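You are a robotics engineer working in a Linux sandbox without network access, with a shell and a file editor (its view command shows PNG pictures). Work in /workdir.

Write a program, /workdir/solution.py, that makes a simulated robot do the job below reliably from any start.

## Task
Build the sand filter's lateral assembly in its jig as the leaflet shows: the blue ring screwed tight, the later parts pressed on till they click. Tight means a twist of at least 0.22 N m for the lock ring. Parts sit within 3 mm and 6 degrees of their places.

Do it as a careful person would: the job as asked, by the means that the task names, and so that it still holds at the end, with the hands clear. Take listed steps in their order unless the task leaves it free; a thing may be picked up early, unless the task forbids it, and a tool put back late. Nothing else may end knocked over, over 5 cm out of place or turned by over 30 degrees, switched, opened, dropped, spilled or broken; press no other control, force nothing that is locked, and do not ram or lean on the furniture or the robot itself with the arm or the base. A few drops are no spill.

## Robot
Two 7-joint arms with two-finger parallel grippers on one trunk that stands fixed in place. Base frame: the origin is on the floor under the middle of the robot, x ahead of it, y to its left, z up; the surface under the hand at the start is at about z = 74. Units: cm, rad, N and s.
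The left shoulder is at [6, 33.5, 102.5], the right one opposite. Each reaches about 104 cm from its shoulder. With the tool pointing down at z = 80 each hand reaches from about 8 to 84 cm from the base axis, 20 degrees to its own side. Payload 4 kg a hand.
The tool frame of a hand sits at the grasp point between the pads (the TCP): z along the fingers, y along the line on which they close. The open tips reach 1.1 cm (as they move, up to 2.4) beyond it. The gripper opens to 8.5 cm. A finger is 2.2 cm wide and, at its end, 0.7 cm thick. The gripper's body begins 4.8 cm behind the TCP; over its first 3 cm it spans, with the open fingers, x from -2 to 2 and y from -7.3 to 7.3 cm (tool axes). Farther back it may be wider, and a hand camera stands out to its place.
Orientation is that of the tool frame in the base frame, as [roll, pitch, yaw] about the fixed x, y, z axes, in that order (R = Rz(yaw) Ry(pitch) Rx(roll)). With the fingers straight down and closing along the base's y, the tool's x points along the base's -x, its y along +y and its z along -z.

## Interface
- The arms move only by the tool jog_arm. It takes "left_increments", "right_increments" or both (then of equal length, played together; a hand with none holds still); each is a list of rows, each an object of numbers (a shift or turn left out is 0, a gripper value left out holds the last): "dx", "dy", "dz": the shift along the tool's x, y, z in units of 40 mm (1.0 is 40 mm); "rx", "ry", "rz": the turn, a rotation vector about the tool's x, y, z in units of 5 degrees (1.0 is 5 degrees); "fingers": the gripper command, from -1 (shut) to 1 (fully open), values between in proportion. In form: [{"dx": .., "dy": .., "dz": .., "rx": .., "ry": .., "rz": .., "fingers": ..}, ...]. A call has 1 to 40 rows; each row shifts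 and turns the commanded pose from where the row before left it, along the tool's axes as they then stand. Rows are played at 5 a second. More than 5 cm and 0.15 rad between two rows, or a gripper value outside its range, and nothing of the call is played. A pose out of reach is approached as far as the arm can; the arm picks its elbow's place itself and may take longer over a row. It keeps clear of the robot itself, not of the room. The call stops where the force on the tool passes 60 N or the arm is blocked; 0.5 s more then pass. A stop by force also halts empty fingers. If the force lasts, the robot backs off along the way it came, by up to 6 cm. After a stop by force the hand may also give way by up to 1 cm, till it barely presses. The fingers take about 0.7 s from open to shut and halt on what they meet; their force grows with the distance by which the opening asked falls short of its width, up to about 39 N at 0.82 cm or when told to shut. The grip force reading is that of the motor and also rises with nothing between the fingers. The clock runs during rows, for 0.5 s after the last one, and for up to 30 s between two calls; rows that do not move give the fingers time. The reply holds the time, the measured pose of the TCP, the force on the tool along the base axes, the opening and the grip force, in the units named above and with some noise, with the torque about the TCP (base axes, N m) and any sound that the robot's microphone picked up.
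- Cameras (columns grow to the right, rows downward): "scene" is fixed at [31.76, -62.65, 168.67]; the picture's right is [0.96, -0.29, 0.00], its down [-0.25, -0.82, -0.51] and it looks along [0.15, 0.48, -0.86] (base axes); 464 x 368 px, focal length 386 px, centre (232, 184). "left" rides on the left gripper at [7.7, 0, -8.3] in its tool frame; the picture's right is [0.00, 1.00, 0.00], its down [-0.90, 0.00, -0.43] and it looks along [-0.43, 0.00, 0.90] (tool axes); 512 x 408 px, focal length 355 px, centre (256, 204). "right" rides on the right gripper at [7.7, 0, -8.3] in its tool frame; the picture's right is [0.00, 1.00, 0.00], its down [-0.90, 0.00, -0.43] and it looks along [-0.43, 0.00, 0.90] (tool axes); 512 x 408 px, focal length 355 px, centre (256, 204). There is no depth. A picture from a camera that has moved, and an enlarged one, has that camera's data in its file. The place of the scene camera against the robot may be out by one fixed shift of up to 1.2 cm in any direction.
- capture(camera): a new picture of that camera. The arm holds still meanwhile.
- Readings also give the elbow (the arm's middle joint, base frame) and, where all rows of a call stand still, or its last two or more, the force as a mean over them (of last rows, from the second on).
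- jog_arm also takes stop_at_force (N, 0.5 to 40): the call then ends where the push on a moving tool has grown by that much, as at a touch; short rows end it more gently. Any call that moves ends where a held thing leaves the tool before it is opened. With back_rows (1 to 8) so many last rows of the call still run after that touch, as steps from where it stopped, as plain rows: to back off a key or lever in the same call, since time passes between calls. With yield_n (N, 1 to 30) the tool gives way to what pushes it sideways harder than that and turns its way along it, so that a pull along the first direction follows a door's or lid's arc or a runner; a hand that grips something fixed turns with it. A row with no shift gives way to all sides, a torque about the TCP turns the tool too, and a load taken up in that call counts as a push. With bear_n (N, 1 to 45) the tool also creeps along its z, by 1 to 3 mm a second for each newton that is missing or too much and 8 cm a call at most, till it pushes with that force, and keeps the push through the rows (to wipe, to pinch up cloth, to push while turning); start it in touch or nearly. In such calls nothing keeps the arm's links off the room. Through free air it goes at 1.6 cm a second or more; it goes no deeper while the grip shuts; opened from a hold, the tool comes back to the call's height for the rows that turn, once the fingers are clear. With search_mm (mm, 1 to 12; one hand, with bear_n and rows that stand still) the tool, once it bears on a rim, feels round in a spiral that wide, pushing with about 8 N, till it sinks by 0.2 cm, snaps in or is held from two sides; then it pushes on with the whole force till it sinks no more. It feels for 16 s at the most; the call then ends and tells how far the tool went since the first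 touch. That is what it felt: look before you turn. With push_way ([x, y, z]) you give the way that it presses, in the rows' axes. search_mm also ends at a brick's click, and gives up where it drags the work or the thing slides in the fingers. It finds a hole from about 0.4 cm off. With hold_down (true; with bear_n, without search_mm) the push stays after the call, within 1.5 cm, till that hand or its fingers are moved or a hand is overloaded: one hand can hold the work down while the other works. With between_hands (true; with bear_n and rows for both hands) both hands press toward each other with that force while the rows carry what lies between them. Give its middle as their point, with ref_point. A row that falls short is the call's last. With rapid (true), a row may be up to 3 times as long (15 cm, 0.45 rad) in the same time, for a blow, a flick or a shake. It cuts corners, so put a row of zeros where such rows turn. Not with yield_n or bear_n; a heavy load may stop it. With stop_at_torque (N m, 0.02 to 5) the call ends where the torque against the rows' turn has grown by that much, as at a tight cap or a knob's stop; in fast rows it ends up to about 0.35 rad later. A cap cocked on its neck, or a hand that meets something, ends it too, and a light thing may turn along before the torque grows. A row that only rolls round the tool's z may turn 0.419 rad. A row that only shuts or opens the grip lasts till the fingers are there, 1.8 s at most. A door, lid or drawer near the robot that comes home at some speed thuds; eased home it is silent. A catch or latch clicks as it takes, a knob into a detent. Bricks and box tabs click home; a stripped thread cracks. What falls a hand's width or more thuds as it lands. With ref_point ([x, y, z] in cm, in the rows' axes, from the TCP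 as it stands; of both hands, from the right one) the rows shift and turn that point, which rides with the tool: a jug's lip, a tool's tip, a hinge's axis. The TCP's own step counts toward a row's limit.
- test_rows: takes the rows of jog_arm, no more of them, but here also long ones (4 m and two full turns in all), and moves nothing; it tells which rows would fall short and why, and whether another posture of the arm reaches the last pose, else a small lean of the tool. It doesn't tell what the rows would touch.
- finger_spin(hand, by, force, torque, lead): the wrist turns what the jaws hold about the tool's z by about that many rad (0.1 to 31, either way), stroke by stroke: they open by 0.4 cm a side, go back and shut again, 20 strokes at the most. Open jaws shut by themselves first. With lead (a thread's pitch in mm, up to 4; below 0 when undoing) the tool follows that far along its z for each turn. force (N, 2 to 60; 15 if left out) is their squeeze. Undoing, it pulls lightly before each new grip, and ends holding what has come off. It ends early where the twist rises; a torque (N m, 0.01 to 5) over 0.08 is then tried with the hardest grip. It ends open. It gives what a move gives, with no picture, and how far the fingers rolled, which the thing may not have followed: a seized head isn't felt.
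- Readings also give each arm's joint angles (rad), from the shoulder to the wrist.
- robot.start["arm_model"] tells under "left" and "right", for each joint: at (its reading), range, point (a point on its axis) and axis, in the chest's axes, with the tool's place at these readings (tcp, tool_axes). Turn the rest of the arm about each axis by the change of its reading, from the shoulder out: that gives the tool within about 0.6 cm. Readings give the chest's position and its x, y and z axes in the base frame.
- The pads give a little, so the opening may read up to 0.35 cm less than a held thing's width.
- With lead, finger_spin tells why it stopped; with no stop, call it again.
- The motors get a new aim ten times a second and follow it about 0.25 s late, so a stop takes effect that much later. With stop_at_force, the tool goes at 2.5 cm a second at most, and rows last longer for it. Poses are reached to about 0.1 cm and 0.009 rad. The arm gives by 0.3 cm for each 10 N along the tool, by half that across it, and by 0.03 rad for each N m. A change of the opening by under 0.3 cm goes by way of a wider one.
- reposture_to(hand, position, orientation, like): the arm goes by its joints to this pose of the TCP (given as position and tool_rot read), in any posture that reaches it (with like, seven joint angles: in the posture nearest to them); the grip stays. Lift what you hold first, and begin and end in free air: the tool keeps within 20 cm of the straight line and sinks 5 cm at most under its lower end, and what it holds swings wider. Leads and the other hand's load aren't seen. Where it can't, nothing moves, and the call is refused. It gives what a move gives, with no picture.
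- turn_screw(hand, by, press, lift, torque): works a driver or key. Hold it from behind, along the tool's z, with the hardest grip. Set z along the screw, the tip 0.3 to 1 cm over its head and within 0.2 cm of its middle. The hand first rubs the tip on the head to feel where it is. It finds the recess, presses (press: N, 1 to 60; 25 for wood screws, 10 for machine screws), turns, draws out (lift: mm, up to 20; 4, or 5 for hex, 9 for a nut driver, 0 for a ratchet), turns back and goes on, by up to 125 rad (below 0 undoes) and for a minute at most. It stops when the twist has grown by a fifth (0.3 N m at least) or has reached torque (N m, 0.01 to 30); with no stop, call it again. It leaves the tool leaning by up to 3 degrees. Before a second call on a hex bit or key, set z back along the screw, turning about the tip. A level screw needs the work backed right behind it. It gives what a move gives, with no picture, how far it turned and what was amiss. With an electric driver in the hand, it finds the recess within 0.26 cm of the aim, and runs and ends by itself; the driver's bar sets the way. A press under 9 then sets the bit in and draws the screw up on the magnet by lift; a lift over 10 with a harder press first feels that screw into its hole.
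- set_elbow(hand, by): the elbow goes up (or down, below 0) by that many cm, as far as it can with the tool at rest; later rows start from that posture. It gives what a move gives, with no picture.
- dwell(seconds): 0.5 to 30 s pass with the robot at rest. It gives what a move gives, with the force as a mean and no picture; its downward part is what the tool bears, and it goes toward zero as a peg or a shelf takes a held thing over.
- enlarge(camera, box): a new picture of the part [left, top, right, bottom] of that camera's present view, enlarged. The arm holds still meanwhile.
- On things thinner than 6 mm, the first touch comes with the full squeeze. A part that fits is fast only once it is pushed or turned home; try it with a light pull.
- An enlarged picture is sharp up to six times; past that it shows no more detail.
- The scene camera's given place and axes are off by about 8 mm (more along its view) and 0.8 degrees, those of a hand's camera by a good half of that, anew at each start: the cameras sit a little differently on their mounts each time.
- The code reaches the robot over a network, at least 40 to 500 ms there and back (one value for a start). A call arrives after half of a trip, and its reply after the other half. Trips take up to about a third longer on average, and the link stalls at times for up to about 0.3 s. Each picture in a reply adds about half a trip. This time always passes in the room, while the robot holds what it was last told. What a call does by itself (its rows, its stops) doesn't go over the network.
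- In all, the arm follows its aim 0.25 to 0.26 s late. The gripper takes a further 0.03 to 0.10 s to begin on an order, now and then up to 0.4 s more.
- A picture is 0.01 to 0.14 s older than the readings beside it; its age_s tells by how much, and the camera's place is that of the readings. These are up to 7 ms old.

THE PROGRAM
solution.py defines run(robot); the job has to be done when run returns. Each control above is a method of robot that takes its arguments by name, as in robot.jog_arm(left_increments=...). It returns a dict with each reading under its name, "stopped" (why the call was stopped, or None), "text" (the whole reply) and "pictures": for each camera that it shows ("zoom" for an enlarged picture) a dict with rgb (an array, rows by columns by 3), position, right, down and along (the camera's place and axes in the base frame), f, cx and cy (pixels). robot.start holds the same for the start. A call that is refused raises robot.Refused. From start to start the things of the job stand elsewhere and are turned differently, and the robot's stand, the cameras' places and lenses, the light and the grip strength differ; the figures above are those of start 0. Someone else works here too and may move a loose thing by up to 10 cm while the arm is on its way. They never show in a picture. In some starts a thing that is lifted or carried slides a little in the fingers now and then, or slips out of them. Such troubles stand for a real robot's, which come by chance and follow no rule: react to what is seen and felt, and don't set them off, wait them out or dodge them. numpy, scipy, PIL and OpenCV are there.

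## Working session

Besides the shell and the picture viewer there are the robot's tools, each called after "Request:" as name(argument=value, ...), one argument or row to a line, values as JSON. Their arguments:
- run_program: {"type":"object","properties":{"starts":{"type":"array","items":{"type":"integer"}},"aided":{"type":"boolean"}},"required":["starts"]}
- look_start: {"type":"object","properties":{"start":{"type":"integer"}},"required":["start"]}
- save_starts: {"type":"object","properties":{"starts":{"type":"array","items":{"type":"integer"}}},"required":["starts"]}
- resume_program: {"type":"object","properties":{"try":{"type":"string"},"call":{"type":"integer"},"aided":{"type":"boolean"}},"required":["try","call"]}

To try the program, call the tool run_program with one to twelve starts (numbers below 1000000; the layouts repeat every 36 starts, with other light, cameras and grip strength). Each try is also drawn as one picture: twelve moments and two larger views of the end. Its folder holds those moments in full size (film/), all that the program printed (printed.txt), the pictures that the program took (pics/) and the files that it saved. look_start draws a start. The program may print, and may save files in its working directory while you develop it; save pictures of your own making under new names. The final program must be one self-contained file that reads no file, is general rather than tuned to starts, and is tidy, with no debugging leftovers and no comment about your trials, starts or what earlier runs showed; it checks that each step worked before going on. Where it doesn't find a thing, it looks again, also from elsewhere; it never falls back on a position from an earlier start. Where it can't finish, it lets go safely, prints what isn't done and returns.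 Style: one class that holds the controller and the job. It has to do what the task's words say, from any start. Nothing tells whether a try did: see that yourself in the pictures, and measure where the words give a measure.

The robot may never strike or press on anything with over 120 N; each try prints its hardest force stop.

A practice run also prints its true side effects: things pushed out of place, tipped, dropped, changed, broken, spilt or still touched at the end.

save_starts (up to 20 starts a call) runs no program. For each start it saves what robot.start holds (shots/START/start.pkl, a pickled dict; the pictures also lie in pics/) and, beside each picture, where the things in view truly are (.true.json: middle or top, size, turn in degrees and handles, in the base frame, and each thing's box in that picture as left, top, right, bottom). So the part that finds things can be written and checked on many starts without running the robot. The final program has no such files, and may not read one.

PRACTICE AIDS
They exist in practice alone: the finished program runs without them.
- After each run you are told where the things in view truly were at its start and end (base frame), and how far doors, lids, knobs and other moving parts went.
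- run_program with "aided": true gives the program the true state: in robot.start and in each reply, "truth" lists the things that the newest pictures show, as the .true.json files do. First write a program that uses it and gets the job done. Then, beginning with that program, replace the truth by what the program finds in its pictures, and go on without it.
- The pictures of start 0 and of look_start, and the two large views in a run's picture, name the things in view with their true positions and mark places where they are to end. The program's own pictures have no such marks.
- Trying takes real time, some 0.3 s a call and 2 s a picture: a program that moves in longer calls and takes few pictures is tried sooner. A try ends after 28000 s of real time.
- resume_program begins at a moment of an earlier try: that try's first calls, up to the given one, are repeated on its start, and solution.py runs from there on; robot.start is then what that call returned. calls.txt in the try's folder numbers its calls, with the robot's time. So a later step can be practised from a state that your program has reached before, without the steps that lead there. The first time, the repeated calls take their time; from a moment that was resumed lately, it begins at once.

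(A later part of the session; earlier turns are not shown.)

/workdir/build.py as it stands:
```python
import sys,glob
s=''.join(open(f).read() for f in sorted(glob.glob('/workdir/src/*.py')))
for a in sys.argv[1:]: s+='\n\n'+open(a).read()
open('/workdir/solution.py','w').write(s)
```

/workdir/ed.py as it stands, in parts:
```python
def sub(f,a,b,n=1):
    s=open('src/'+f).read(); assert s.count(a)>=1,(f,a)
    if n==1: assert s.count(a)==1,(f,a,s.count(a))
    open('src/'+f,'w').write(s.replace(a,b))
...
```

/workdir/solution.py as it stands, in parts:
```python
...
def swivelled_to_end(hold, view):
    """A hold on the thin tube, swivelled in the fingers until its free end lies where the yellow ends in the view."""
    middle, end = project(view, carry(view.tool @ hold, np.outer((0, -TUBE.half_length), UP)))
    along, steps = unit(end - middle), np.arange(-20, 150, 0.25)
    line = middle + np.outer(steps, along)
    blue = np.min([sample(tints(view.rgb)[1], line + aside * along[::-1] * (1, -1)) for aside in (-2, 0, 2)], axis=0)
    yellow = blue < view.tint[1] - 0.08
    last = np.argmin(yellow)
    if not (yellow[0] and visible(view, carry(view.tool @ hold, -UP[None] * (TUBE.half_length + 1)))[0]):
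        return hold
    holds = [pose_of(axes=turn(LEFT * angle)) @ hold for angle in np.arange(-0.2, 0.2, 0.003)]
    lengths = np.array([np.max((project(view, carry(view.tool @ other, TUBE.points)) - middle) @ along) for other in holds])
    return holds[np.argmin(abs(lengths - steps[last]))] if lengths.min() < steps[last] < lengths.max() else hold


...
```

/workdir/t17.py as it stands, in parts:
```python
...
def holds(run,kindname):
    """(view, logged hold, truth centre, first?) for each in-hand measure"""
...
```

```bash
cd /workdir && cat src/d_terrain.py; cat dev_rec.py dev_log.py; cat t11.py; timeout 500 python3 t11.py 2>&1 | tail -20
```

```text
# ---------------------------------------------------------------- obstacles

CELL, MAP_CORNER, MAP_SHAPE = 0.25, np.array([5.0, -85.0]), (440, 680)
BOARD_HEIGHT, TALLEST = 1.0, 28
TOUCHING = 10           # the cost of a pose in which the hand touches something


def map_index(points):
    index = np.clip(np.round((points[..., :2] - MAP_CORNER) / CELL).astype(int), 0, np.array(MAP_SHAPE) - 1)
    return index[..., 0], index[..., 1]


def footprint(points):
    corners = cv2.convexHull(((points[:, :2] - MAP_CORNER)[:, ::-1] / CELL).astype(np.float32))
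    return cv2.fillConvexPoly(np.zeros(MAP_SHAPE, np.uint8), np.round(corners * 16).astype(np.int32), 1, shift=4)


def stamp(heights, points):
    """Raises the map to the highest of the points, all over their hull."""
    np.maximum(heights, np.float32(points[:, 2].max()), out=heights, where=footprint(points) > 0)


def jig_bodies(hub):
    """The corners of the jig's disc and cradles and of the hub's posts, spigot and tube."""
    cradle = np.array(list(product((12.8, 13.8), (-2.0, 2.0), (-1.6,))))
    bodies = [circle(JIG_HEIGHT - HUB_HEIGHT, JIG_RADIUS), np.vstack(HUB.rims[4:]), HUB.rims[2], HUB.rims[0]]
    return [carry(hub, body) for body in bodies + [cradle @ slot.T for slot in SLOTS]]


def strange_things(view, hub, parts):
    """The pixels that show neither table, boards and floor nor the jig, a known part or the fingers."""
    bodies = [np.vstack(jig_bodies(hub))] + [carry(part.pose, part.kind.points) for part in parts]
    bodies += [carry(view.tool, np.array(list(product(*box.T)))) for box in hand_boxes(view.opening)[:6]]
    ahead = [body for body in bodies if np.all((body - view.camera[:3, 3]) @ view.camera[:3, 2] > 1)]
    known = silhouette(view, [cv2.convexHull(project(view, body).astype(np.float32)) for body in ahead])
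    strange = cv2.morphologyEx(1 - (view.masks['ground'] | cv2.dilate(known, disc(2))), cv2.MORPH_OPEN, disc(2))
    strange = cv2.morphologyEx(strange, cv2.MORPH_CLOSE, disc(6))
    return cv2.drawContours(strange, cv2.findContours(strange, cv2.RETR_EXTERNAL, cv2.CHAIN_APPROX_SIMPLE)[0], -1, 1, -1)


def share_shown(views, masks, points):
    """In what share of the views that show a point it lies on their mask; nan where none shows it."""
    shown = np.array([visible(view, points) for view in views])
    hits = np.array([sample(mask, project(view, points)) for view, mask in zip(views, masks)])
    return np.sum(hits * shown, axis=0) / np.where(shown.any(axis=0), shown.sum(axis=0), np.nan)


def map_table(views, hub, parts):
    """Maps of the heights of all but the parts, and of where the table is bare.

    A strange thing counts as solid from the table up to where some view looks past it.
    """
    table = hub[2, 3] - HUB_HEIGHT
    index = np.indices(MAP_SHAPE)[:, ::2, ::2]
    spots = np.column_stack([index.reshape(2, -1).T * CELL + MAP_CORNER, np.full(index[0].size, table)])
    strange = [strange_things(view, hub, parts) for view in views]
    wood, bare = (share_shown(views, [view.masks[name] for view in views], spots) > 0.45 for name in ('wood', 'table'))
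    rises, solid = np.zeros(len(spots)), share_shown(views, strange, spots) > 0.9
    for rise in range(1, TALLEST):
        rises[solid] = rise
        solid[solid] = ~(share_shown(views, strange, spots[solid] + UP * rise) < 0.9)
    wood, bare, rises = (cv2.resize(image.reshape(index[0].shape).astype(np.float32), MAP_SHAPE[::-1],
                                    interpolation=cv2.INTER_NEAREST) for image in (wood, bare, rises))
    wood = cv2.morphologyEx(wood, cv2.MORPH_OPEN, disc(2))
    heights = np.maximum(cv2.morphologyEx(rises, cv2.MORPH_OPEN, disc(1)), wood * BOARD_HEIGHT) + np.float32(table)
    for body in jig_bodies(hub):
        stamp(heights, body)
    return heights, cv2.morphologyEx(bare, cv2.MORPH_CLOSE, disc(2)) > 0


def with_parts(heights, parts):
    """The map with these parts on it, also widened by several margins."""
    heights = heights.copy()
    for part in parts:
        for body in part.kind.pieces:
            stamp(heights, carry(part.pose, body.points))
    return Record(exact=heights, close=cv2.dilate(heights, disc(2)), wide=cv2.dilate(heights, disc(9)))


def sinking(heights, poses, points):
    """For each pose, how deep each of the points that ride on it lies in the map."""
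    moved = points @ poses[:, :3, :3].transpose(0, 2, 1) + poses[:, None, :3, 3]
    return heights[map_index(moved)] - moved[..., 2]


def crowding(ground, poses, width):
    """For each pose of a hand about a part of that width: 0 with room to spare, over TOUCHING if it has none."""
    boxes = hand_boxes(width + FINGER_PLAY)
    fingers = np.vstack([box_points(boxes[:4], 0.75), box_points(hand_boxes(width)[:2], 1.2)])
    body = box_points(boxes[4:], 1.6)
    touch = np.hstack([sinking(ground.exact, poses, fingers) + 0.15, sinking(ground.close, poses, body) + 0.3])
    touch = np.clip(touch, 0, 1).sum(axis=1)
    near_fingers = np.clip(sinking(ground.close, poses, fingers).max(axis=1) + 0.3, 0, 1)
    near_body = np.clip(sinking(ground.wide, poses, body).max(axis=1) + 1, 0, 2)
    return TOUCHING * (touch > 0) + 3 * np.sqrt(touch) + 1.5 * near_fingers + 2 * near_body


import pickle as _pk, time as _time
class _Rec:
    def __init__(s, robot):
        s.robot=robot; s.start=robot.start; s.Refused=robot.Refused; s.n=0
        s.f=open('log.pkl','wb'); s.put('start',{},robot.start,True)
    def put(s,name,kw,r,full=False):
        r=dict(r)
        if not full and r.get('pictures'): r['pictures']={k:{a:b for a,b in p.items() if a!='rgb'} for k,p in r['pictures'].items()}
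        _pk.dump((s.n,name,kw,r),s.f); s.f.flush()
    def __getattr__(s,name):
        fn=getattr(s.robot,name)
        def call(**kw):
            try: r=fn(**kw)
            except s.Refused as e:
                print('REFUSED',name,str(e)[:200]); s.put('refused',kw,{'text':str(e)}); raise
            s.n+=1; s.put(name,kw,r); return r
        return call
import traceback as _tb
_KEY={'lateral':'slotted','hub cover':'cover','lock ring':'lock ring','air bleed tube':'bleed tube','bleed screen':'screen','standpipe':'standpipe','diffuser cup':'cup','sand shield':'shield'}
_S=Record(score=[],a=None,f=None,truth=None)
_lk=likeness
def likeness(k,p,v):
    s=_lk(k,p,v); _S.score.append(s); return s
_tr=track
def track(*a,**k):
    r=_tr(*a,**k); _S.score.append(r[1]); return r
def _say(*x):
    print(f"[{_S.rec.n:3d} {_S.a.reply['clock']:4.0f}]",*x,file=_S.f,flush=True)
def _f(v): return '('+','.join(f'{x:.2f}' for x in v)+')'
def _err(kind,pose):
    T=[t for t in _S.truth or [] if _KEY[kind.name] in t['name'] and 'board' not in t['name']]
    if not T: return ''
    return ' err'+_f(min((pose[:3,3]-t['centre'] for t in T),key=np.linalg.norm))
def _tilt(T): return round(np.degrees(angle_between(T[:3,2],-UP)))
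def _wrap(name,pre=None,post=None):
    fn=getattr(Assembler,name)
    def w(self,*a,**k):
        c=pre(self,*a,**k) if pre else None
        _S.score=[]; r=fn(self,*a,**k)
        if post: post(self,r,c,*a,**k)
        return r
    setattr(Assembler,name,w)
def _sc(): return ' lk '+' '.join(f'{s:.2f}' for s in sorted(_S.score)[::-1][:3])
_wrap('take',lambda s,m:_say('TAKE',m.part.kind.name,m.hand,_f(m.part.pose[:3,3]),f'cost {m.cost:.1f} tilt {_tilt(m.part.pose@m.grip)}/{_tilt(m.put)} ->',_f(m.target[:3,3])),lambda s,r,c,m:_say('  took',r,'w',s.width(m.hand)))
_wrap('put',None,lambda s,r,c,m:_say('  PUT',r))
_wrap('observe',None,lambda s,r,c,h,p:_say('  obs',None if r is None else round(r,2),_f(p.pose[:3,3]),_sc(),_err(p.kind,p.pose)))
_wrap('measure_hold',None,lambda s,r,c,h:_say('  hold',round(r,2),_f(s.held.hold[:3,3]),_f(s.held.hold[:3,2]),_sc(),_err(s.held.kind,s.tool(h)@s.held.hold)))
_wrap('lower',None,lambda s,r,c,h,g,f:_say('  lower',r,_f(s.tool(h)[:3,3]-g[:3,3])))
_wrap('sits',None,lambda s,r,c,p,seat:_say('  sits',r,_f(p.pose[:3,3]-(s.hub@seat)[:3,3]),round(np.degrees(angle_between(p.pose[:3,2],(s.hub@seat)[:3,2])),1)))
_wrap('inspect',None,lambda s,r,c,p:_say('  inspect',p.kind.name,r,f'was {p.score:.2f}',_f(p.pose[:3,3]),_f(p.pose[:3,2]),_sc(),_err(p.kind,p.pose)))
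_wrap('find_again',lambda s,p:_say('  FIND_AGAIN',p.kind.name,_f(p.pose[:3,3])))
_wrap('survey',lambda s:_say('SURVEY'))
_wrap('untangle',lambda s,h:_say('  UNTANGLE',s.reply[h+'_joint angles'],' '.join(l for l in s.reply['text'].split('\n') if 'reach' in l or 'stopped' in l)[-110:]))
_wrap('put_away',lambda s:_say('  PUT_AWAY'))
_wrap('review',lambda s,k:_say('REVIEW'))
_wrap('settle',lambda s,h,g,t=0:(_S.rec.n,gap(s.tool(h),g)),lambda s,r,c,h,g,t=0:_S.rec.n>c[0] and _say('  settle',_S.rec.n-c[0],round(c[1],2),round(gap(s.tool(h),g),2)))
_wrap('take_stock',None,lambda s,r,c,v:_say('  stock',' '.join(f"{p.kind.name.split()[-1][:4]}({p.pose[0,3]:.0f},{p.pose[1,3]:.0f},{p.pose[2,3]:.1f})" for p in s.loose)))
_wrap('calibrate_hand',None,lambda s,r,c,h,j,e:_say('cal',h,r,*((_f(s.hub_seen_by[h][:3,3]),round(np.degrees(bearing(s.hub_seen_by[h][:3,0])),2),_f(s.mount[h][:3,3])) if r else ())))
_wrap('tighten',None,lambda s,r,c,p:_say('TIGHTEN',r))
_wrap('travel',None,lambda s,r,c,h,g,o=None:r or _say('  TRAVEL SHORT',_f(s.tool(h)[:3,3]),_f(g[:3,3]),s.reply[h+'_joint angles']))
def run(robot):
    _S.f=open('dev.txt','w'); _S.rec=rec=_Rec(robot); put=rec.put
    def tap(name,kw,r,full=False):
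        put(name,kw,r,full)
        if r.get('truth'): _S.truth=r['truth']
        t=r.get('text','')
        if name in('finger_spin',) or r.get('stopped') or 'heard' in t or 'search_mm' in kw:
            keep=[l.strip() for l in t.split('\n') if not l.startswith(('left_','right_','chest','clock','truth')) and l.strip()]
            _say('    ~',name,'search' if 'search_mm' in kw else '',' | '.join(keep)[:260])
    rec.put=tap
    _S.a=a=Assembler(rec)
    try: a.run()
    except Exception: _say(_tb.format_exc()); print(_tb.format_exc()[-600:])
    _pk.dump(dict(mount=a.mount,hub=a.hub_seen_by),open('cal.pkl','wb'))
    print('clock',a.reply['clock'],'calls',rec.n)
from dv import *
C=pickle.load(open('cals.pkl','rb')); K={k.name:k for k in KINDS}
run='016_start10'
d,L=load(run); V=[v for v in allviews(run,C[run]['mount']) if not v.zoom]
class Fake:
    Refused=Exception
    def __init__(s,start): s.start=start; s.r=dict(start); s.rows=0; s.worst=(0,0)
    def jog_arm(s,**kw):
        for h in SIDE:
            rows=kw.get(h+'_increments')
            if not rows: continue
            assert len(rows)<=40
            T=pose_of(s.r[h+'_position'],Rotation.from_euler('xyz',s.r[h+'_tool_rot']).as_matrix())
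            for r in rows:
                sh=np.array([r['dx'],r['dy'],r['dz']])*4; tw=np.radians(np.array([r['rx'],r['ry'],r['rz']])*5)
                s.worst=(max(s.worst[0],np.linalg.norm(sh)),max(s.worst[1],np.linalg.norm(tw)))
                T=T@pose_of(sh,turn(tw)); s.rows+=1
            s.r=dict(s.r); s.r[h+'_position']=T[:3,3].tolist(); s.r[h+'_tool_rot']=Rotation.from_matrix(T[:3,:3]).as_euler('xyz').tolist()
            j=list(s.r[h+'_joint angles']); j[6]=float(-SIDE[h]*a.posture(h,T)[3]); s.r[h+'_joint angles']=j
        s.r['stopped']=None
        return s.r
f=Fake(L[0][3]); a=Assembler(f); a.hub_seen_by=C[run]['hub']; a.hub=a.hub_seen_by['left']; a.table=a.hub[2,3]-HUB_HEIGHT
a.loose=[Record(kind=K[n],pose=p,shunned=[],score=1) for n,p in pickle.load(open(f'v/parts_{run}.pkl','rb')) if gap(p,a.hub)<65]
a.heights,a.bare=map_table(V,a.hub,a.loose)
for kind in KINDS:
    for p in [p for p in a.loose if p.kind is kind]:
        t0=time.time(); m=a.plan(p,a.open_seats(kind)); t1=time.time(); a.use(m.hand); r0=f.rows
        ok=a.travel(m.hand,backed(p.pose@m.grip,STANDOFF),4); a.glide(m.hand,p.pose@m.grip); r1=f.rows
        a.lift(m.hand,p,inverse(m.grip)); ok2=a.travel(m.hand,shifted(a.lined_up(m),UP*5)); a.held=None; p.pose=a.hub@m.target; p.seat=m.target; a.seated.append(p)
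        print(kind.name,m.hand,ok,ok2,r1-r0,f.rows-r1,np.round(f.worst,3),round(t1-t0,1),round(time.time()-t1,1))
lateral left True True 40 24 [3.999 0.139] 2.5 0.6
lateral left True True 13 19 [3.999 0.139] 2.4 0.2
lateral left True True 31 20 [4.14  0.139] 1.9 0.3
lateral right True True 25 33 [4.14  0.139] 1.7 0.5
lateral right True True 31 21 [4.14  0.139] 1.2 0.2
lateral left True True 25 23 [4.14  0.139] 0.8 0.4
lateral right True True 33 35 [4.14  0.139] 0.7 0.5
lateral right True True 12 20 [4.14  0.139] 0.4 0.2
hub cover left True True 30 20 [4.14  0.139] 0.3 0.7
lock ring left True True 20 24 [4.148 0.139] 0.3 0.4
air bleed tube right True True 27 23 [4.197 0.139] 0.5 0.6
bleed screen right True True 22 20 [4.197 0.145] 0.6 0.2
standpipe right True True 41 47 [4.197 0.145] 0.9 0.4
diffuser cup right True True 43 25 [4.416 0.145] 0.5 0.4
sand shield left True True 29 28 [4.416 0.145] 0.3 0.6
```

```bash
cd /workdir && cat ed.py && python3 - <<'E'
from ed import *
sub(V,"""    return holds[np.argmin(abs(lengths - steps[last]))] if lengths.min() < steps[last] < lengths.max() else hold""",
"""    return holds[np.argmin(abs(lengths - shown))] if lengths.min() < shown < lengths.max() else hold""")
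sub(V,"    last = np.argmin(yellow)\n","    shown = steps[np.argmin(yellow)] - 1\n")
E
python3 build.py dev_rec.py dev_log.py && python3 -m pyflakes solution.py 2>/dev/null | head; python3 -c "import ast;ast.parse(open('solution.py').read())"
```

```text
def sub(f,a,b,n=1):
    s=open('src/'+f).read(); assert s.count(a)>=1,(f,a)
    if n==1: assert s.count(a)==1,(f,a,s.count(a))
    open('src/'+f,'w').write(s.replace(a,b))
def swap(f,start,end,new):
    s=open('src/'+f).read(); i=s.index(start); j=s.index(end,i) if end else len(s)
    open('src/'+f,'w').write(s[:i]+new+s[j:])
E,J,S,V,M,T,H='e_control.py','f_job.py','d_search.py','c_vision.py','b_models.py','d_terrain.py','a_head.py'
```

Request:
run_program(
  starts=[1,4,5,7,8,9,14,3,6,12,13,16],
  aided=true,
)

```text
start 1: the program ran to its end; ended at 1334 s after 519 calls; force stops 0; side effects: none; picture: runs/019_start1/film.png
truly, at the start (base frame, cm): slotted lateral middle [36.6, 4.0, 75.2], turned -77.0 degrees; slotted lateral middle [41.1, 28.8, 76.1], turned -3.0 degrees; slotted lateral middle [40.1, 19.3, 75.2], turned -155.0 degrees; slotted lateral middle [64.8, 46.1, 75.2], turned -80.0 degrees; slotted lateral middle [46.4, -33.8, 75.2], turned -139.0 degrees; slotted lateral middle [42.3, -13.2, 75.8], turned 31.0 degrees; slotted lateral middle [71.8, -7.9, 75.2], turned -29.0 degrees; slotted lateral middle [55.7, -21.0, 76.1], turned -90.0 degrees; hub cover middle [68.9, 28.8, 74.9], turned -51.0 degrees; lock ring middle [51.1, 43.9, 74.8], turned 137.0 degrees; standpipe middle [66.6, -32.6, 83.5], turned 92.0 degrees; air bleed tube middle [68.7, -18.2, 82.0], turned -93.0 degrees; diffuser cup middle [58.8, -35.1, 76.5], turned -13.0 degrees; sand shield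 middle [41.2, 45.4, 75.4], turned -53.0 degrees; lateral board middle [48.5, -21.0, 74.6], turned -90.0 degrees; lateral board middle [48.5, 30.0, 74.6], turned -90.0 degrees
truly, at the end (base frame, cm): slotted lateral middle [58.1, -4.4, 77.1], turned -69.0 degrees; slotted lateral middle [63.5, 0.8, 77.1], turned -23.0 degrees; slotted lateral middle [45.5, 8.1, 77.1], turned 159.0 degrees; slotted lateral middle [45.6, 0.8, 77.1], turned -157.0 degrees; slotted lateral middle [50.8, 13.5, 77.1], turned 112.0 degrees; slotted lateral middle [58.2, 13.5, 77.1], turned 67.0 degrees; slotted lateral middle [63.4, 8.2, 77.1], turned 21.0 degrees; slotted lateral middle [50.8, -4.5, 77.1], turned -112.0 degrees; hub cover middle [54.4, 4.6, 79.7], turned -89.0 degrees; lock ring middle [54.5, 4.5, 81.4], turned 84.0 degrees; standpipe middle [54.5, 4.5, 87.7], turned 127.0 degrees; air bleed tube middle [50.8, 4.5, 83.4], turned -112.0 degrees; bleed screen middle [50.8, 4.5, 90.2], turned -33.0 degrees; diffuser cup middle [54.5, 4.5, 97.7], turned 30.0 degrees; sand shield middle [54.5, 4.5, 101.0], turned -103.0 degrees; sample tube middle [50.5, 60.0, 77.8], turned -90.0 degrees
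REFUSED reposture_to it found no way there; nothing moved
REFUSED reposture_to it found no way there; nothing moved
REFUSED reposture_to it found no way there; nothing moved
REFUSED reposture_to it found no way there; nothing moved
REFUSED reposture_to it found no way there; nothing moved
REFUSED reposture_to it found no way there; nothing moved
REFUSED reposture_to it found no way there; nothing moved
REFUSED reposture_to it found no way there; nothing moved
REFUSED reposture_to it found no way there; nothing moved
REFUSED reposture_to it found no way there; nothing moved
REFUSED reposture_to it found no way there; nothing moved
REFUSED reposture_to it found no way there; nothing moved
REFUSED reposture_to it found no way there; nothing moved
REFUSED reposture_to it found no way there; nothing moved
REFUSED reposture_to it found no way there; nothing moved
REFUSED reposture_to it found no way there; nothing moved
REFUSED reposture_to it found no way there; nothing moved
REFUSED reposture_to it found no way there; nothing moved
REFUSED reposture_to it found no way there; nothing moved
REFUSED reposture_to it found no way there; nothing moved
REFUSED reposture_to it found no way there; nothing moved
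REFUSED reposture_to it found no way there; nothing moved
REFUSED reposture_to it found no way there; nothing moved
REFUSED reposture_to it found no way there; nothing moved
The assembly is complete.
clock 1333.4 calls 495

start 4: the program ran to its end; ended at 981 s after 378 calls; force stops 0; side effects: none; picture: runs/019_start4/film.png
truly, at the start (base frame, cm): slotted lateral middle [28.4, 32.0, 76.1], turned 55.0 degrees; slotted lateral middle [35.1, 26.9, 76.1], turned 96.0 degrees; slotted lateral middle [36.4, 18.5, 75.2], turned -4.0 degrees; slotted lateral middle [44.8, 25.2, 76.1], turned -79.0 degrees; slotted lateral middle [28.9, -15.0, 75.6], turned 92.0 degrees; slotted lateral middle [61.0, -14.4, 75.2], turned 13.0 degrees; slotted lateral middle [66.0, -31.7, 75.2], turned -74.0 degrees; slotted lateral middle [46.7, -24.2, 76.1], turned -85.0 degrees; hub cover middle [59.0, 26.3, 74.9], turned -48.0 degrees; lock ring middle [53.3, 40.6, 74.8], turned -34.0 degrees; standpipe middle [55.2, 2.2, 84.7], turned -32.0 degrees; air bleed tube middle [55.7, -23.9, 82.0], turned -85.0 degrees; bleed screen middle [46.1, -35.8, 75.3], turned -96.0 degrees; diffuser cup middle [35.9, -38.9, 76.5], turned -165.0 degrees; sand shield middle [42.6, 45.7, 75.4], turned 125.0 degrees; filter hub middle [44.5, -0.5, 78.5], turned -90.0 degrees
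truly, at the end (base frame, cm): slotted lateral middle [53.4, 3.1, 77.1], turned 22.0 degrees; slotted lateral middle [40.9, 8.4, 77.1], turned 111.0 degrees; slotted lateral middle [53.5, -4.2, 77.1], turned -22.0 degrees; slotted lateral middle [40.8, -9.5, 77.1], turned -113.0 degrees; slotted lateral middle [35.6, 3.3, 77.1], turned 156.0 degrees; slotted lateral middle [48.3, -9.4, 77.1], turned -67.0 degrees; slotted lateral middle [35.5, -4.2, 77.1], turned -158.0 degrees; hub cover middle [44.5, -0.6, 79.7], turned -90.0 degrees; lock ring middle [44.5, -0.5, 81.4], turned -104.0 degrees; standpipe middle [44.5, -0.5, 87.7], turned -47.0 degrees; air bleed tube middle [40.8, -0.6, 83.4], turned -49.0 degrees; bleed screen middle [40.8, -0.6, 90.2], turned -57.0 degrees; diffuser cup middle [44.5, -0.5, 97.7], turned -113.0 degrees; sand shield middle [44.5, -0.5, 101.0], turned 77.0 degrees; stirrer middle [49.5, 58.5, 79.2], turned -90.0 degrees; sample tube middle [40.5, 55.0, 77.8], turned -90.0 degrees
The assembly is complete.
clock 981.0 calls 378

start 5: the program ran to its end; ended at 944 s after 396 calls; force stops 0; side effects: none; picture: runs/019_start5/film.png
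truly, at the start (base frame, cm): slotted lateral middle [32.4, 13.8, 75.2], turned -77.0 degrees; slotted lateral middle [39.9, 22.6, 76.1], turned -89.0 degrees; slotted lateral middle [44.7, 24.4, 76.1], turned 89.0 degrees; slotted lateral middle [49.5, 24.3, 76.1], turned 89.0 degrees; slotted lateral middle [55.1, -24.0, 75.2], turned 72.0 degrees; slotted lateral middle [39.6, -27.9, 76.1], turned -79.0 degrees; slotted lateral middle [44.3, -27.0, 76.1], turned -79.0 degrees; slotted lateral middle [41.6, -41.5, 75.2], turned -157.0 degrees; hub cover middle [62.5, 23.5, 74.9], turned -50.0 degrees; lock ring middle [54.5, 48.1, 74.8], turned -44.0 degrees; standpipe middle [33.9, -10.7, 83.5], turned 67.0 degrees; air bleed tube middle [63.2, -20.1, 82.0], turned -79.0 degrees; bleed screen middle [63.7, -12.8, 75.3], turned 3.0 degrees; diffuser cup middle [82.0, -32.3, 76.5], turned -54.0 degrees; sand shield middle [44.5, 38.9, 75.4], turned 14.0 degrees; filter hub middle [49.5, -0.5, 78.5], turned -90.0 degrees
truly, at the end (base frame, cm): slotted lateral middle [53.2, 8.4, 77.1], turned 66.0 degrees; slotted lateral middle [45.8, -9.4, 77.1], turned -113.0 degrees; slotted lateral middle [58.4, -4.2, 77.1], turned -24.0 degrees; slotted lateral middle [58.5, 3.1, 77.1], turned 21.0 degrees; slotted lateral middle [45.8, 8.5, 77.1], turned 112.0 degrees; slotted lateral middle [40.6, -4.3, 77.1], turned -156.0 degrees; slotted lateral middle [53.3, -9.4, 77.1], turned -67.0 degrees; slotted lateral middle [40.6, 3.2, 77.2], turned 157.0 degrees; hub cover middle [49.4, -0.5, 79.7], turned -90.0 degrees; lock ring middle [49.5, -0.5, 81.4], turned -113.0 degrees; standpipe middle [49.5, -0.5, 87.7], turned 70.0 degrees; air bleed tube middle [45.8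, -0.5, 83.4], turned -52.0 degrees; bleed screen middle [45.8, -0.5, 90.2], turned 26.0 degrees; diffuser cup middle [49.5, -0.5, 97.7], turned -14.0 degrees; sand shield middle [49.5, -0.5, 101.0], turned -29.0 degrees; sample tube middle [45.5, 55.0, 77.8], turned -90.0 degrees
The assembly is complete.
clock 944.2 calls 396

start 7: the program ran to its end; ended at 1685 s after 648 calls; force stops 0; side effects: lat hub was pushed out of place; picture: runs/019_start7/film.png
truly, at the start (base frame, cm): slotted lateral middle [36.3, 20.0, 76.1], turned 90.0 degrees; slotted lateral middle [41.1, 20.0, 76.1], turned 90.0 degrees; slotted lateral middle [31.8, 6.7, 75.2], turned -83.0 degrees; slotted lateral middle [46.2, 38.8, 75.2], turned 64.0 degrees; slotted lateral middle [36.5, -31.1, 76.1], turned -30.0 degrees; slotted lateral middle [34.5, -18.8, 75.2], turned 112.0 degrees; slotted lateral middle [45.6, -44.9, 75.2], turned -8.0 degrees; slotted lateral middle [70.6, -26.9, 75.2], turned 87.0 degrees; hub cover middle [66.1, 22.2, 74.9], turned -57.0 degrees; lock ring middle [66.7, 38.2, 74.8], turned 173.0 degrees; standpipe middle [60.9, -22.8, 83.5], turned 107.0 degrees; air bleed tube middle [62.4, -28.2, 82.0], turned -97.0 degrees; bleed screen middle [32.5, -43.4, 75.3], turned 135.0 degrees; diffuser cup middle [60.6, -46.5, 76.5], turned 15.0 degrees; sand shield middle [37.0, 33.7, 75.4], turned -92.0 degrees; lateral board middle [43.5, 20.0, 74.6], turned -90.0 degrees
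truly, at the end (base frame, cm): slotted lateral middle [62.7, 10.8, 75.6], turned -100.0 degrees; slotted lateral middle [55.0, 22.4, 75.6], turned 166.0 degrees; slotted lateral middle [70.0, 12.4, 75.6], turned -55.0 degrees; slotted lateral middle [58.8, 28.3, 75.6], turned 126.0 degrees; slotted lateral middle [72.5, 26.0, 75.6], turned 35.0 degrees; slotted lateral middle [56.4, 14.9, 75.6], turned -147.0 degrees; slotted lateral middle [66.0, 29.9, 75.6], turned 81.0 degrees; slotted lateral middle [74.0, 18.6, 75.6], turned -11.0 degrees; hub cover middle [64.6, 20.4, 78.5], turned -32.0 degrees; lock ring middle [64.5, 20.4, 80.2], turned 171.0 degrees; standpipe middle [72.0, -42.7, 83.5], turned 91.0 degrees; air bleed tube middle [62.5, 17.2, 82.2], turned -165.0 degrees; bleed screen middle [32.5, -43.4, 75.3], turned 135.0 degrees; diffuser cup middle [60.6, -46.5, 76.5], turned 15.0 degrees; sand shield middle [37.0, 33.7, 75.4], turned -92.0 degrees; twin comparator block middle [45.5, 60.5, 78.0], turned -86.0 degrees
Not done: air bleed tube, bleed screen, standpipe, diffuser cup, sand shield
clock 1685.1 calls 648

start 8: the program ran to its end; ended at 1206 s after 460 calls; force stops 0; side effects: none; picture: runs/019_start8/film.png
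truly, at the start (base frame, cm): slotted lateral middle [31.9, 26.0, 75.8], turned 71.0 degrees; slotted lateral middle [63.0, 56.3, 75.2], turned 14.0 degrees; slotted lateral middle [44.4, 34.8, 76.1], turned 90.0 degrees; slotted lateral middle [49.0, 33.6, 76.1], turned -88.0 degrees; slotted lateral middle [44.4, -12.0, 76.1], turned -89.0 degrees; slotted lateral middle [31.9, -22.9, 75.2], turned 94.0 degrees; slotted lateral middle [49.2, -16.8, 76.1], turned -90.0 degrees; slotted lateral middle [54.0, -16.9, 76.1], turned -90.0 degrees; hub cover middle [61.0, 36.1, 74.9], turned 19.0 degrees; lock ring middle [36.1, 53.0, 74.8], turned 64.0 degrees; standpipe middle [61.6, -6.9, 78.0], turned 172.0 degrees; air bleed tube middle [71.4, -11.8, 82.0], turned -111.0 degrees; bleed screen middle [61.8, -8.9, 75.3], turned 126.0 degrees; diffuser cup middle [56.5, -29.3, 76.5], turned 0.0 degrees; sand shield middle [46.2, 52.3, 75.4], turned 21.0 degrees; lateral board middle [46.8, -16.8, 74.6], turned -90.0 degrees
truly, at the end (base frame, cm): slotted lateral middle [45.8, 18.5, 77.1], turned 111.0 degrees; slotted lateral middle [58.4, 13.2, 77.1], turned 22.0 degrees; slotted lateral middle [58.4, 5.9, 77.1], turned -22.0 degrees; slotted lateral middle [53.2, 0.6, 77.1], turned -68.0 degrees; slotted lateral middle [45.8, 0.6, 77.1], turned -113.0 degrees; slotted lateral middle [40.5, 13.3, 77.1], turned 156.0 degrees; slotted lateral middle [40.5, 5.9, 77.1], turned -158.0 degrees; slotted lateral middle [53.3, 18.4, 77.1], turned 66.0 degrees; hub cover middle [49.4, 9.5, 79.7], turned -89.0 degrees; lock ring middle [49.5, 9.5, 81.4], turned -7.0 degrees; standpipe middle [49.5, 9.5, 87.7], turned -143.0 degrees; air bleed tube middle [45.8, 9.5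, 83.4], turned -83.0 degrees; bleed screen middle [45.8, 9.5, 90.2], turned 149.0 degrees; diffuser cup middle [49.5, 9.5, 97.7], turned 37.0 degrees; sand shield middle [49.5, 9.5, 101.0], turned -33.0 degrees; sample tube middle [45.5, 65.0, 77.8], turned -90.0 degrees
The assembly is complete.
clock 1206.2 calls 460

start 9: the program ran to its end; ended at 1222 s after 456 calls; force stops 0; side effects: lat hub was pushed out of place; picture: runs/019_start9/film.png
truly, at the start (base frame, cm): slotted lateral middle [35.8, 17.5, 75.2], turned 70.0 degrees; slotted lateral middle [40.1, 33.3, 76.1], turned 84.0 degrees; slotted lateral middle [44.8, 32.8, 76.1], turned 84.0 degrees; slotted lateral middle [56.7, 34.5, 75.7], turned 32.0 degrees; slotted lateral middle [36.3, -24.6, 76.1], turned 93.0 degrees; slotted lateral middle [64.7, -34.8, 75.2], turned 92.0 degrees; slotted lateral middle [38.3, -13.2, 75.2], turned -5.0 degrees; slotted lateral middle [61.3, -21.1, 75.2], turned -93.0 degrees; hub cover middle [62.3, 23.1, 74.9], turned -118.0 degrees; lock ring middle [71.4, 44.0, 74.8], turned -135.0 degrees; standpipe middle [68.4, 2.2, 83.5], turned -139.0 degrees; air bleed tube middle [72.5, -15.4, 82.0], turned -124.0 degrees; bleed screen middle [68.8, -32.7, 75.3], turned 8.0 degrees; diffuser cup middle [37.5, -35.0, 76.5], turned 95.0 degrees; sand shield middle [40.3, 48.5, 75.4], turned -114.0 degrees; filter hub middle [49.5, 4.5, 78.5], turned -90.0 degrees
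truly, at the end (base frame, cm): slotted lateral middle [34.7, -69.5, 75.7], turned -164.0 degrees; slotted lateral middle [48.2, -58.1, 76.6], turned 66.0 degrees; slotted lateral middle [39.4, -75.3, 76.2], turned -117.0 degrees; slotted lateral middle [53.2, -63.9, 77.5], turned 17.0 degrees; slotted lateral middle [41.8, -57.4, 75.8], turned 99.0 degrees; slotted lateral middle [35.3, -62.7, 75.6], turned 157.0 degrees; hub cover middle [43.5, -66.6, 79.4], turned 129.0 degrees; lock ring middle [43.4, -66.4, 81.1], turned 32.0 degrees; standpipe middle [72.5, 14.2, 75.7], turned 173.0 degrees; air bleed tube middle [34.4, -55.9, 74.5], turned 34.0 degrees; bleed screen middle [68.8, -32.7, 75.3], turned 8.0 degrees; diffuser cup middle [37.5, -35.0, 76.5], turned 95.0 degrees; sand shield middle [40.3, 48.5, 75.4], turned -114.0 degrees; sample tube middle [45.5, 60.0, 77.8], turned -90.0 degrees; stirrer middle [54.5, 63.5, 79.2], turned -90.0 degrees; teal stopper middle [37.5, 61.0, 75.1], turned -90.0 degrees
REFUSED reposture_to it found no way there; nothing moved
REFUSED reposture_to it found no way there; nothing moved
REFUSED reposture_to it found no way there; nothing moved
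REFUSED reposture_to it found no way there; nothing moved
REFUSED reposture_to it found no way there; nothing moved
REFUSED reposture_to it found no way there; nothing moved
REFUSED reposture_to it found no way there; nothing moved
REFUSED reposture_to it found no way there; nothing moved
REFUSED reposture_to it found no way there; nothing moved
REFUSED reposture_to it found no way there; nothing moved
REFUSED reposture_to it found no way there; nothing moved
REFUSED reposture_to it found no way there; nothing moved
Not done: air bleed tube, bleed screen, standpipe, diffuser cup, sand shield
clock 1222.3 calls 444

start 14: the program ran to its end; ended at 867 s after 328 calls; force stops 0; side effects: none; picture: runs/019_start14/film.png
truly, at the start (base frame, cm): slotted lateral middle [39.5, 7.8, 75.2], turned -153.0 degrees; slotted lateral middle [46.1, 20.0, 76.1], turned 90.0 degrees; slotted lateral middle [50.9, 20.0, 76.1], turned 90.0 degrees; slotted lateral middle [43.2, 33.6, 75.2], turned 76.0 degrees; slotted lateral middle [41.8, -17.8, 75.2], turned 143.0 degrees; slotted lateral middle [38.1, -50.0, 75.2], turned 160.0 degrees; slotted lateral middle [60.8, -22.0, 75.2], turned 8.0 degrees; slotted lateral middle [55.7, -30.9, 76.1], turned -90.0 degrees; hub cover middle [68.2, 22.9, 74.9], turned -41.0 degrees; lock ring middle [69.4, 42.9, 74.8], turned 128.0 degrees; standpipe middle [54.7, -46.7, 75.7], turned 0.0 degrees; air bleed tube middle [79.3, -22.7, 82.0], turned -72.0 degrees; bleed screen middle [74.9, -37.0, 75.3], turned -133.0 degrees; diffuser cup middle [62.7, -43.3, 76.5], turned 68.0 degrees; sand shield middle [59.3, 40.0, 75.4], turned 20.0 degrees; lateral board middle [48.5, 20.0, 74.6], turned -90.0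 degrees
truly, at the end (base frame, cm): slotted lateral middle [45.5, -1.8, 77.1], turned 156.0 degrees; slotted lateral middle [50.7, 3.5, 77.1], turned 112.0 degrees; slotted lateral middle [63.4, -1.8, 77.1], turned 22.0 degrees; slotted lateral middle [58.3, 3.4, 77.1], turned 66.0 degrees; slotted lateral middle [45.6, -9.3, 77.1], turned -156.0 degrees; slotted lateral middle [50.8, -14.5, 77.1], turned -112.0 degrees; slotted lateral middle [63.4, -9.3, 77.1], turned -24.0 degrees; slotted lateral middle [58.2, -14.5, 77.1], turned -68.0 degrees; hub cover middle [54.5, -5.6, 79.7], turned -89.0 degrees; lock ring middle [54.5, -5.5, 81.4], turned 70.0 degrees; standpipe middle [54.5, -5.5, 87.7], turned -75.0 degrees; diffuser cup middle [54.5, -5.5, 97.7], turned 105.0 degrees; sand shield middle [54.5, -5.5, 101.0], turned -22.0 degrees; twin comparator block middle [50.5, 60.5, 78.0], turned -86.0 degrees; sample tube middle [50.5, 50.0, 77.8], turned -90.0 degrees; red stopper middle [42.5, 57.5, 75.1], turned -90.0 degrees
The assembly is complete.
clock 866.9 calls 328

start 3: the program ran to its end; ended at 912 s after 351 calls; force stops 0; side effects: none; picture: runs/019_start3/film.png
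truly, at the start (base frame, cm): slotted lateral middle [34.1, 34.6, 76.1], turned 94.0 degrees; slotted lateral middle [41.5, 31.1, 76.2], turned 91.0 degrees; slotted lateral middle [40.8, 55.9, 75.2], turned 179.0 degrees; slotted lateral middle [48.4, 35.7, 76.1], turned 94.0 degrees; slotted lateral middle [36.8, -3.2, 75.2], turned 147.0 degrees; slotted lateral middle [42.7, -34.2, 75.2], turned -86.0 degrees; slotted lateral middle [30.8, -14.6, 75.2], turned -84.0 degrees; slotted lateral middle [57.7, -15.6, 75.2], turned -71.0 degrees; hub cover middle [64.1, 38.1, 74.9], turned -108.0 degrees; lock ring middle [64.4, 53.1, 74.8], turned -147.0 degrees; standpipe middle [58.4, -34.3, 83.5], turned 101.0 degrees; air bleed tube middle [63.7, -8.7, 82.0], turned -92.0 degrees; bleed screen middle [34.9, -26.2, 75.3], turned -110.0 degrees; diffuser cup middle [50.2, -30.6, 76.5], turned 162.0 degrees; sand shield middle [52.2, 52.3, 75.4], turned -67.0 degrees; lateral board middle [41.2, 35.1, 74.6], turned -86.0 degrees
truly, at the end (base frame, cm): slotted lateral middle [58.4, 13.2, 77.1], turned 21.0 degrees; slotted lateral middle [53.2, 18.5, 77.1], turned 67.0 degrees; slotted lateral middle [40.5, 13.3, 77.1], turned 157.0 degrees; slotted lateral middle [45.8, 18.5, 77.1], turned 112.0 degrees; slotted lateral middle [40.6, 5.7, 77.1], turned -156.0 degrees; slotted lateral middle [58.5, 5.9, 77.1], turned -21.0 degrees; slotted lateral middle [45.7, 0.6, 77.1], turned -114.0 degrees; slotted lateral middle [53.1, 0.6, 77.1], turned -69.0 degrees; hub cover middle [49.4, 9.5, 79.7], turned -90.0 degrees; lock ring middle [49.5, 9.5, 81.4], turned 147.0 degrees; standpipe middle [49.5, 9.5, 87.7], turned 140.0 degrees; air bleed tube middle [45.8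, 9.5, 83.4], turned -91.0 degrees; bleed screen middle [45.8, 9.5, 90.2], turned -79.0 degrees; diffuser cup middle [49.5, 9.5, 97.7], turned 179.0 degrees; sand shield middle [49.5, 9.5, 101.0], turned -121.0 degrees; sample tube middle [45.5, 65.0, 77.8], turned -90.0 degrees
The assembly is complete.
clock 912.2 calls 351

start 6: the program ran to its end; ended at 1313 s after 517 calls; force stops 0; side effects: none; picture: runs/019_start6/film.png
truly, at the start (base frame, cm): slotted lateral middle [41.3, 25.0, 76.1], turned 90.0 degrees; slotted lateral middle [50.3, 16.9, 75.2], turned -1.0 degrees; slotted lateral middle [68.8, 14.0, 75.2], turned 133.0 degrees; slotted lateral middle [39.8, 35.5, 75.2], turned 169.0 degrees; slotted lateral middle [35.8, -17.7, 75.2], turned 86.0 degrees; slotted lateral middle [36.8, 10.5, 75.2], turned 75.0 degrees; slotted lateral middle [47.6, -39.7, 75.2], turned -88.0 degrees; slotted lateral middle [70.9, -14.2, 75.2], turned 78.0 degrees; hub cover middle [68.4, 29.5, 74.9], turned -169.0 degrees; lock ring middle [43.5, 43.9, 74.8], turned 15.0 degrees; standpipe middle [74.9, -33.3, 83.5], turned 29.0 degrees; air bleed tube middle [64.1, -28.6, 82.0], turned -86.0 degrees; bleed screen middle [39.3, -39.8, 75.3], turned -23.0 degrees; diffuser cup middle [53.8, -38.7, 76.5], turned 94.0 degrees; sand shield middle [59.4, 45.6, 75.4], turned 131.0 degrees; lateral board middle [48.5, 25.0, 74.6], turned -90.0 degrees
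truly, at the end (base frame, cm): slotted lateral middle [63.4, 3.2, 77.1], turned 23.0 degrees; slotted lateral middle [45.5, -4.2, 77.1], turned -157.0 degrees; slotted lateral middle [50.8, -9.4, 77.1], turned -113.0 degrees; slotted lateral middle [45.5, 3.3, 77.1], turned 158.0 degrees; slotted lateral middle [50.8, 8.5, 77.1], turned 113.0 degrees; slotted lateral middle [58.2, 8.4, 77.1], turned 68.0 degrees; slotted lateral middle [58.1, -9.4, 77.1], turned -68.0 degrees; slotted lateral middle [63.4, -4.3, 77.1], turned -23.0 degrees; hub cover middle [54.5, -0.6, 79.7], turned -90.0 degrees; lock ring middle [54.5, -0.5, 81.4], turned -61.0 degrees; standpipe middle [54.5, -0.5, 87.7], turned 60.0 degrees; air bleed tube middle [50.8, -0.5, 83.4], turned 174.0 degrees; bleed screen middle [50.8, -0.5, 90.2], turned 25.0 degrees; diffuser cup middle [54.5, -0.5, 97.7], turned 142.0 degrees; sand shield middle [54.5, -0.5, 101.0], turned 86.0 degrees; sample tube middle [50.5, 55.0, 77.8], turned -90.0 degrees
The assembly is complete.
clock 1313.2 calls 517

start 12: the program ran to its end; ended at 952 s after 369 calls; force stops 0; side effects: none; picture: runs/019_start12/film.png
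truly, at the start (base frame, cm): slotted lateral middle [40.6, 16.7, 75.2], turned 24.0 degrees; slotted lateral middle [70.7, 25.6, 75.2], turned -164.0 degrees; slotted lateral middle [50.9, 30.0, 76.1], turned 90.0 degrees; slotted lateral middle [70.5, 16.2, 75.2], turned -15.0 degrees; slotted lateral middle [39.1, -31.6, 75.8], turned -117.0 degrees; slotted lateral middle [75.4, -0.9, 75.2], turned 105.0 degrees; slotted lateral middle [68.3, -35.5, 75.2], turned -117.0 degrees; slotted lateral middle [65.2, -10.0, 75.2], turned 31.0 degrees; hub cover middle [68.7, 49.6, 74.9], turned 140.0 degrees; lock ring middle [50.5, 48.0, 74.8], turned 8.0 degrees; standpipe middle [77.0, -23.9, 83.5], turned -166.0 degrees; air bleed tube middle [67.5, -18.5, 82.0], turned -90.0 degrees; bleed screen middle [79.2, -29.9, 75.3], turned -58.0 degrees; diffuser cup middle [53.2, -38.8, 76.5], turned -93.0 degrees; sand shield middle [72.6, 35.0, 75.4], turned -40.0 degrees; lateral board middle [48.5, 30.0, 74.6], turned -90.0 degrees
truly, at the end (base frame, cm): slotted lateral middle [58.1, 13.5, 77.1], turned 69.0 degrees; slotted lateral middle [45.6, 8.2, 77.1], turned 157.0 degrees; slotted lateral middle [50.8, 13.4, 77.1], turned 113.0 degrees; slotted lateral middle [63.4, 0.7, 77.1], turned -23.0 degrees; slotted lateral middle [50.8, -4.6, 77.1], turned -112.0 degrees; slotted lateral middle [45.6, 0.7, 77.1], turned -156.0 degrees; slotted lateral middle [58.2, -4.4, 77.1], turned -68.0 degrees; slotted lateral middle [63.4, 8.2, 77.1], turned 23.0 degrees; hub cover middle [54.4, 4.5, 79.7], turned -90.0 degrees; lock ring middle [54.5, 4.5, 81.4], turned -57.0 degrees; standpipe middle [54.5, 4.5, 87.7], turned -131.0 degrees; air bleed tube middle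 [50.8, 4.5, 83.4], turned -63.0 degrees; bleed screen middle [50.8, 4.5, 90.2], turned -25.0 degrees; diffuser cup middle [54.5, 4.5, 97.7], turned -53.0 degrees; sand shield middle [54.5, 4.5, 101.0], turned -72.0 degrees; sample tube middle [50.5, 60.0, 77.8], turned -90.0 degrees
The assembly is complete.
clock 952.3 calls 369

start 13: the program ran to its end; ended at 956 s after 346 calls; force stops 0; side effects: none; picture: runs/019_start13/film.png
truly, at the start (base frame, cm): slotted lateral middle [46.2, 10.6, 75.2], turned 9.0 degrees; slotted lateral middle [36.4, 4.9, 75.2], turned -87.0 degrees; slotted lateral middle [37.3, 18.7, 75.2], turned -88.0 degrees; slotted lateral middle [71.3, -1.3, 75.2], turned -70.0 degrees; slotted lateral middle [42.6, -31.9, 76.1], turned -90.0 degrees; slotted lateral middle [46.3, -45.7, 75.2], turned -177.0 degrees; slotted lateral middle [40.7, -17.7, 75.2], turned -61.0 degrees; slotted lateral middle [51.9, -32.3, 76.1], turned 154.0 degrees; hub cover middle [68.6, 16.1, 74.9], turned -8.0 degrees; lock ring middle [69.1, 36.3, 74.8], turned -146.0 degrees; standpipe middle [75.2, -41.7, 83.5], turned 5.0 degrees; air bleed tube middle [70.8, -30.6, 82.0], turned -88.0 degrees; bleed screen middle [59.7, -42.5, 75.3], turned -88.0 degrees; diffuser cup middle [68.0, -48.4, 76.5], turned -173.0 degrees; sand shield middle [49.2, 33.5, 75.4], turned 96.0 degrees; lateral board middle [49.8, -31.9, 74.6], turned -90.0 degrees
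truly, at the end (base frame, cm): slotted lateral middle [63.4, -1.7, 77.1], turned 23.0 degrees; slotted lateral middle [45.6, -9.3, 77.1], turned -156.0 degrees; slotted lateral middle [58.3, 3.5, 77.1], turned 66.0 degrees; slotted lateral middle [63.4, -9.2, 77.1], turned -23.0 degrees; slotted lateral middle [58.3, -14.4, 77.1], turned -67.0 degrees; slotted lateral middle [50.8, 3.6, 77.1], turned 112.0 degrees; slotted lateral middle [50.8, -14.4, 77.1], turned -114.0 degrees; slotted lateral middle [45.5, -1.7, 77.1], turned 157.0 degrees; hub cover middle [54.5, -5.5, 79.7], turned -90.0 degrees; lock ring middle [54.5, -5.5, 81.4], turned 161.0 degrees; standpipe middle [54.5, -5.5, 87.7], turned 39.0 degrees; diffuser cup middle [54.5, -5.5, 97.7], turned -128.0 degrees; sand shield middle [54.5, -5.5, 101.0], turned 22.0 degrees; twin comparator block middle [50.5, 60.5, 78.0], turned -86.0 degrees; sample tube middle [50.5, 50.0, 77.8], turned -90.0 degrees; red stopper middle [42.5, 57.5, 75.1], turned -90.0 degrees
The assembly is complete.
clock 955.5 calls 346

start 16: the program ran to its end; ended at 886 s after 354 calls; force stops 0; side effects: none; picture: runs/019_start16/film.png
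truly, at the start (base frame, cm): slotted lateral middle [50.9, 26.7, 76.1], turned 92.0 degrees; slotted lateral middle [48.0, 8.3, 75.2], turned -110.0 degrees; slotted lateral middle [60.3, 16.4, 75.2], turned -172.0 degrees; slotted lateral middle [85.7, 38.5, 75.2], turned 9.0 degrees; slotted lateral middle [51.7, -13.8, 75.2], turned 132.0 degrees; slotted lateral middle [46.4, -27.0, 75.2], turned 85.0 degrees; slotted lateral middle [59.5, -39.7, 75.2], turned 160.0 degrees; slotted lateral middle [65.7, -26.0, 76.1], turned -90.0 degrees; hub cover middle [78.2, 25.0, 74.9], turned -53.0 degrees; lock ring middle [50.3, 43.7, 74.8], turned 35.0 degrees; standpipe middle [85.8, -33.5, 83.5], turned -127.0 degrees; air bleed tube middle [81.0, -15.7, 82.0], turned -96.0 degrees; bleed screen middle [70.5, -40.3, 75.3], turned -75.0 degrees; diffuser cup middle [78.1, -33.7, 76.5], turned -11.0 degrees; sand shield middle [61.1, 44.2, 75.4], turned 176.0 degrees; lateral board middle [58.5, -26.0, 74.6], turned -90.0 degrees
truly, at the end (base frame, cm): slotted lateral middle [68.2, 8.6, 77.1], turned 67.0 degrees; slotted lateral middle [55.6, -4.1, 77.1], turned -159.0 degrees; slotted lateral middle [60.9, 8.5, 77.1], turned 110.0 degrees; slotted lateral middle [73.5, -4.2, 77.1], turned -23.0 degrees; slotted lateral middle [55.5, 3.1, 77.1], turned 158.0 degrees; slotted lateral middle [73.5, 3.4, 77.1], turned 23.0 degrees; slotted lateral middle [60.9, -9.4, 77.1], turned -112.0 degrees; slotted lateral middle [68.2, -9.4, 77.1], turned -69.0 degrees; hub cover middle [64.5, -0.4, 79.7], turned -89.0 degrees; lock ring middle [64.5, -0.5, 81.4], turned -15.0 degrees; standpipe middle [64.5, -0.5, 87.7], turned -97.0 degrees; bleed screen middle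 [60.8, -0.6, 90.2], turned -40.0 degrees; diffuser cup middle [64.5, -0.5, 97.7], turned 15.0 degrees; sand shield middle [64.5, -0.5, 101.0], turned 134.0 degrees; teal stopper middle [52.5, 56.0, 75.1], turned -90.0 degrees; red stopper middle [52.5, 62.5, 75.1], turned -90.0 degrees
The assembly is complete.
clock 885.6 calls 354
```

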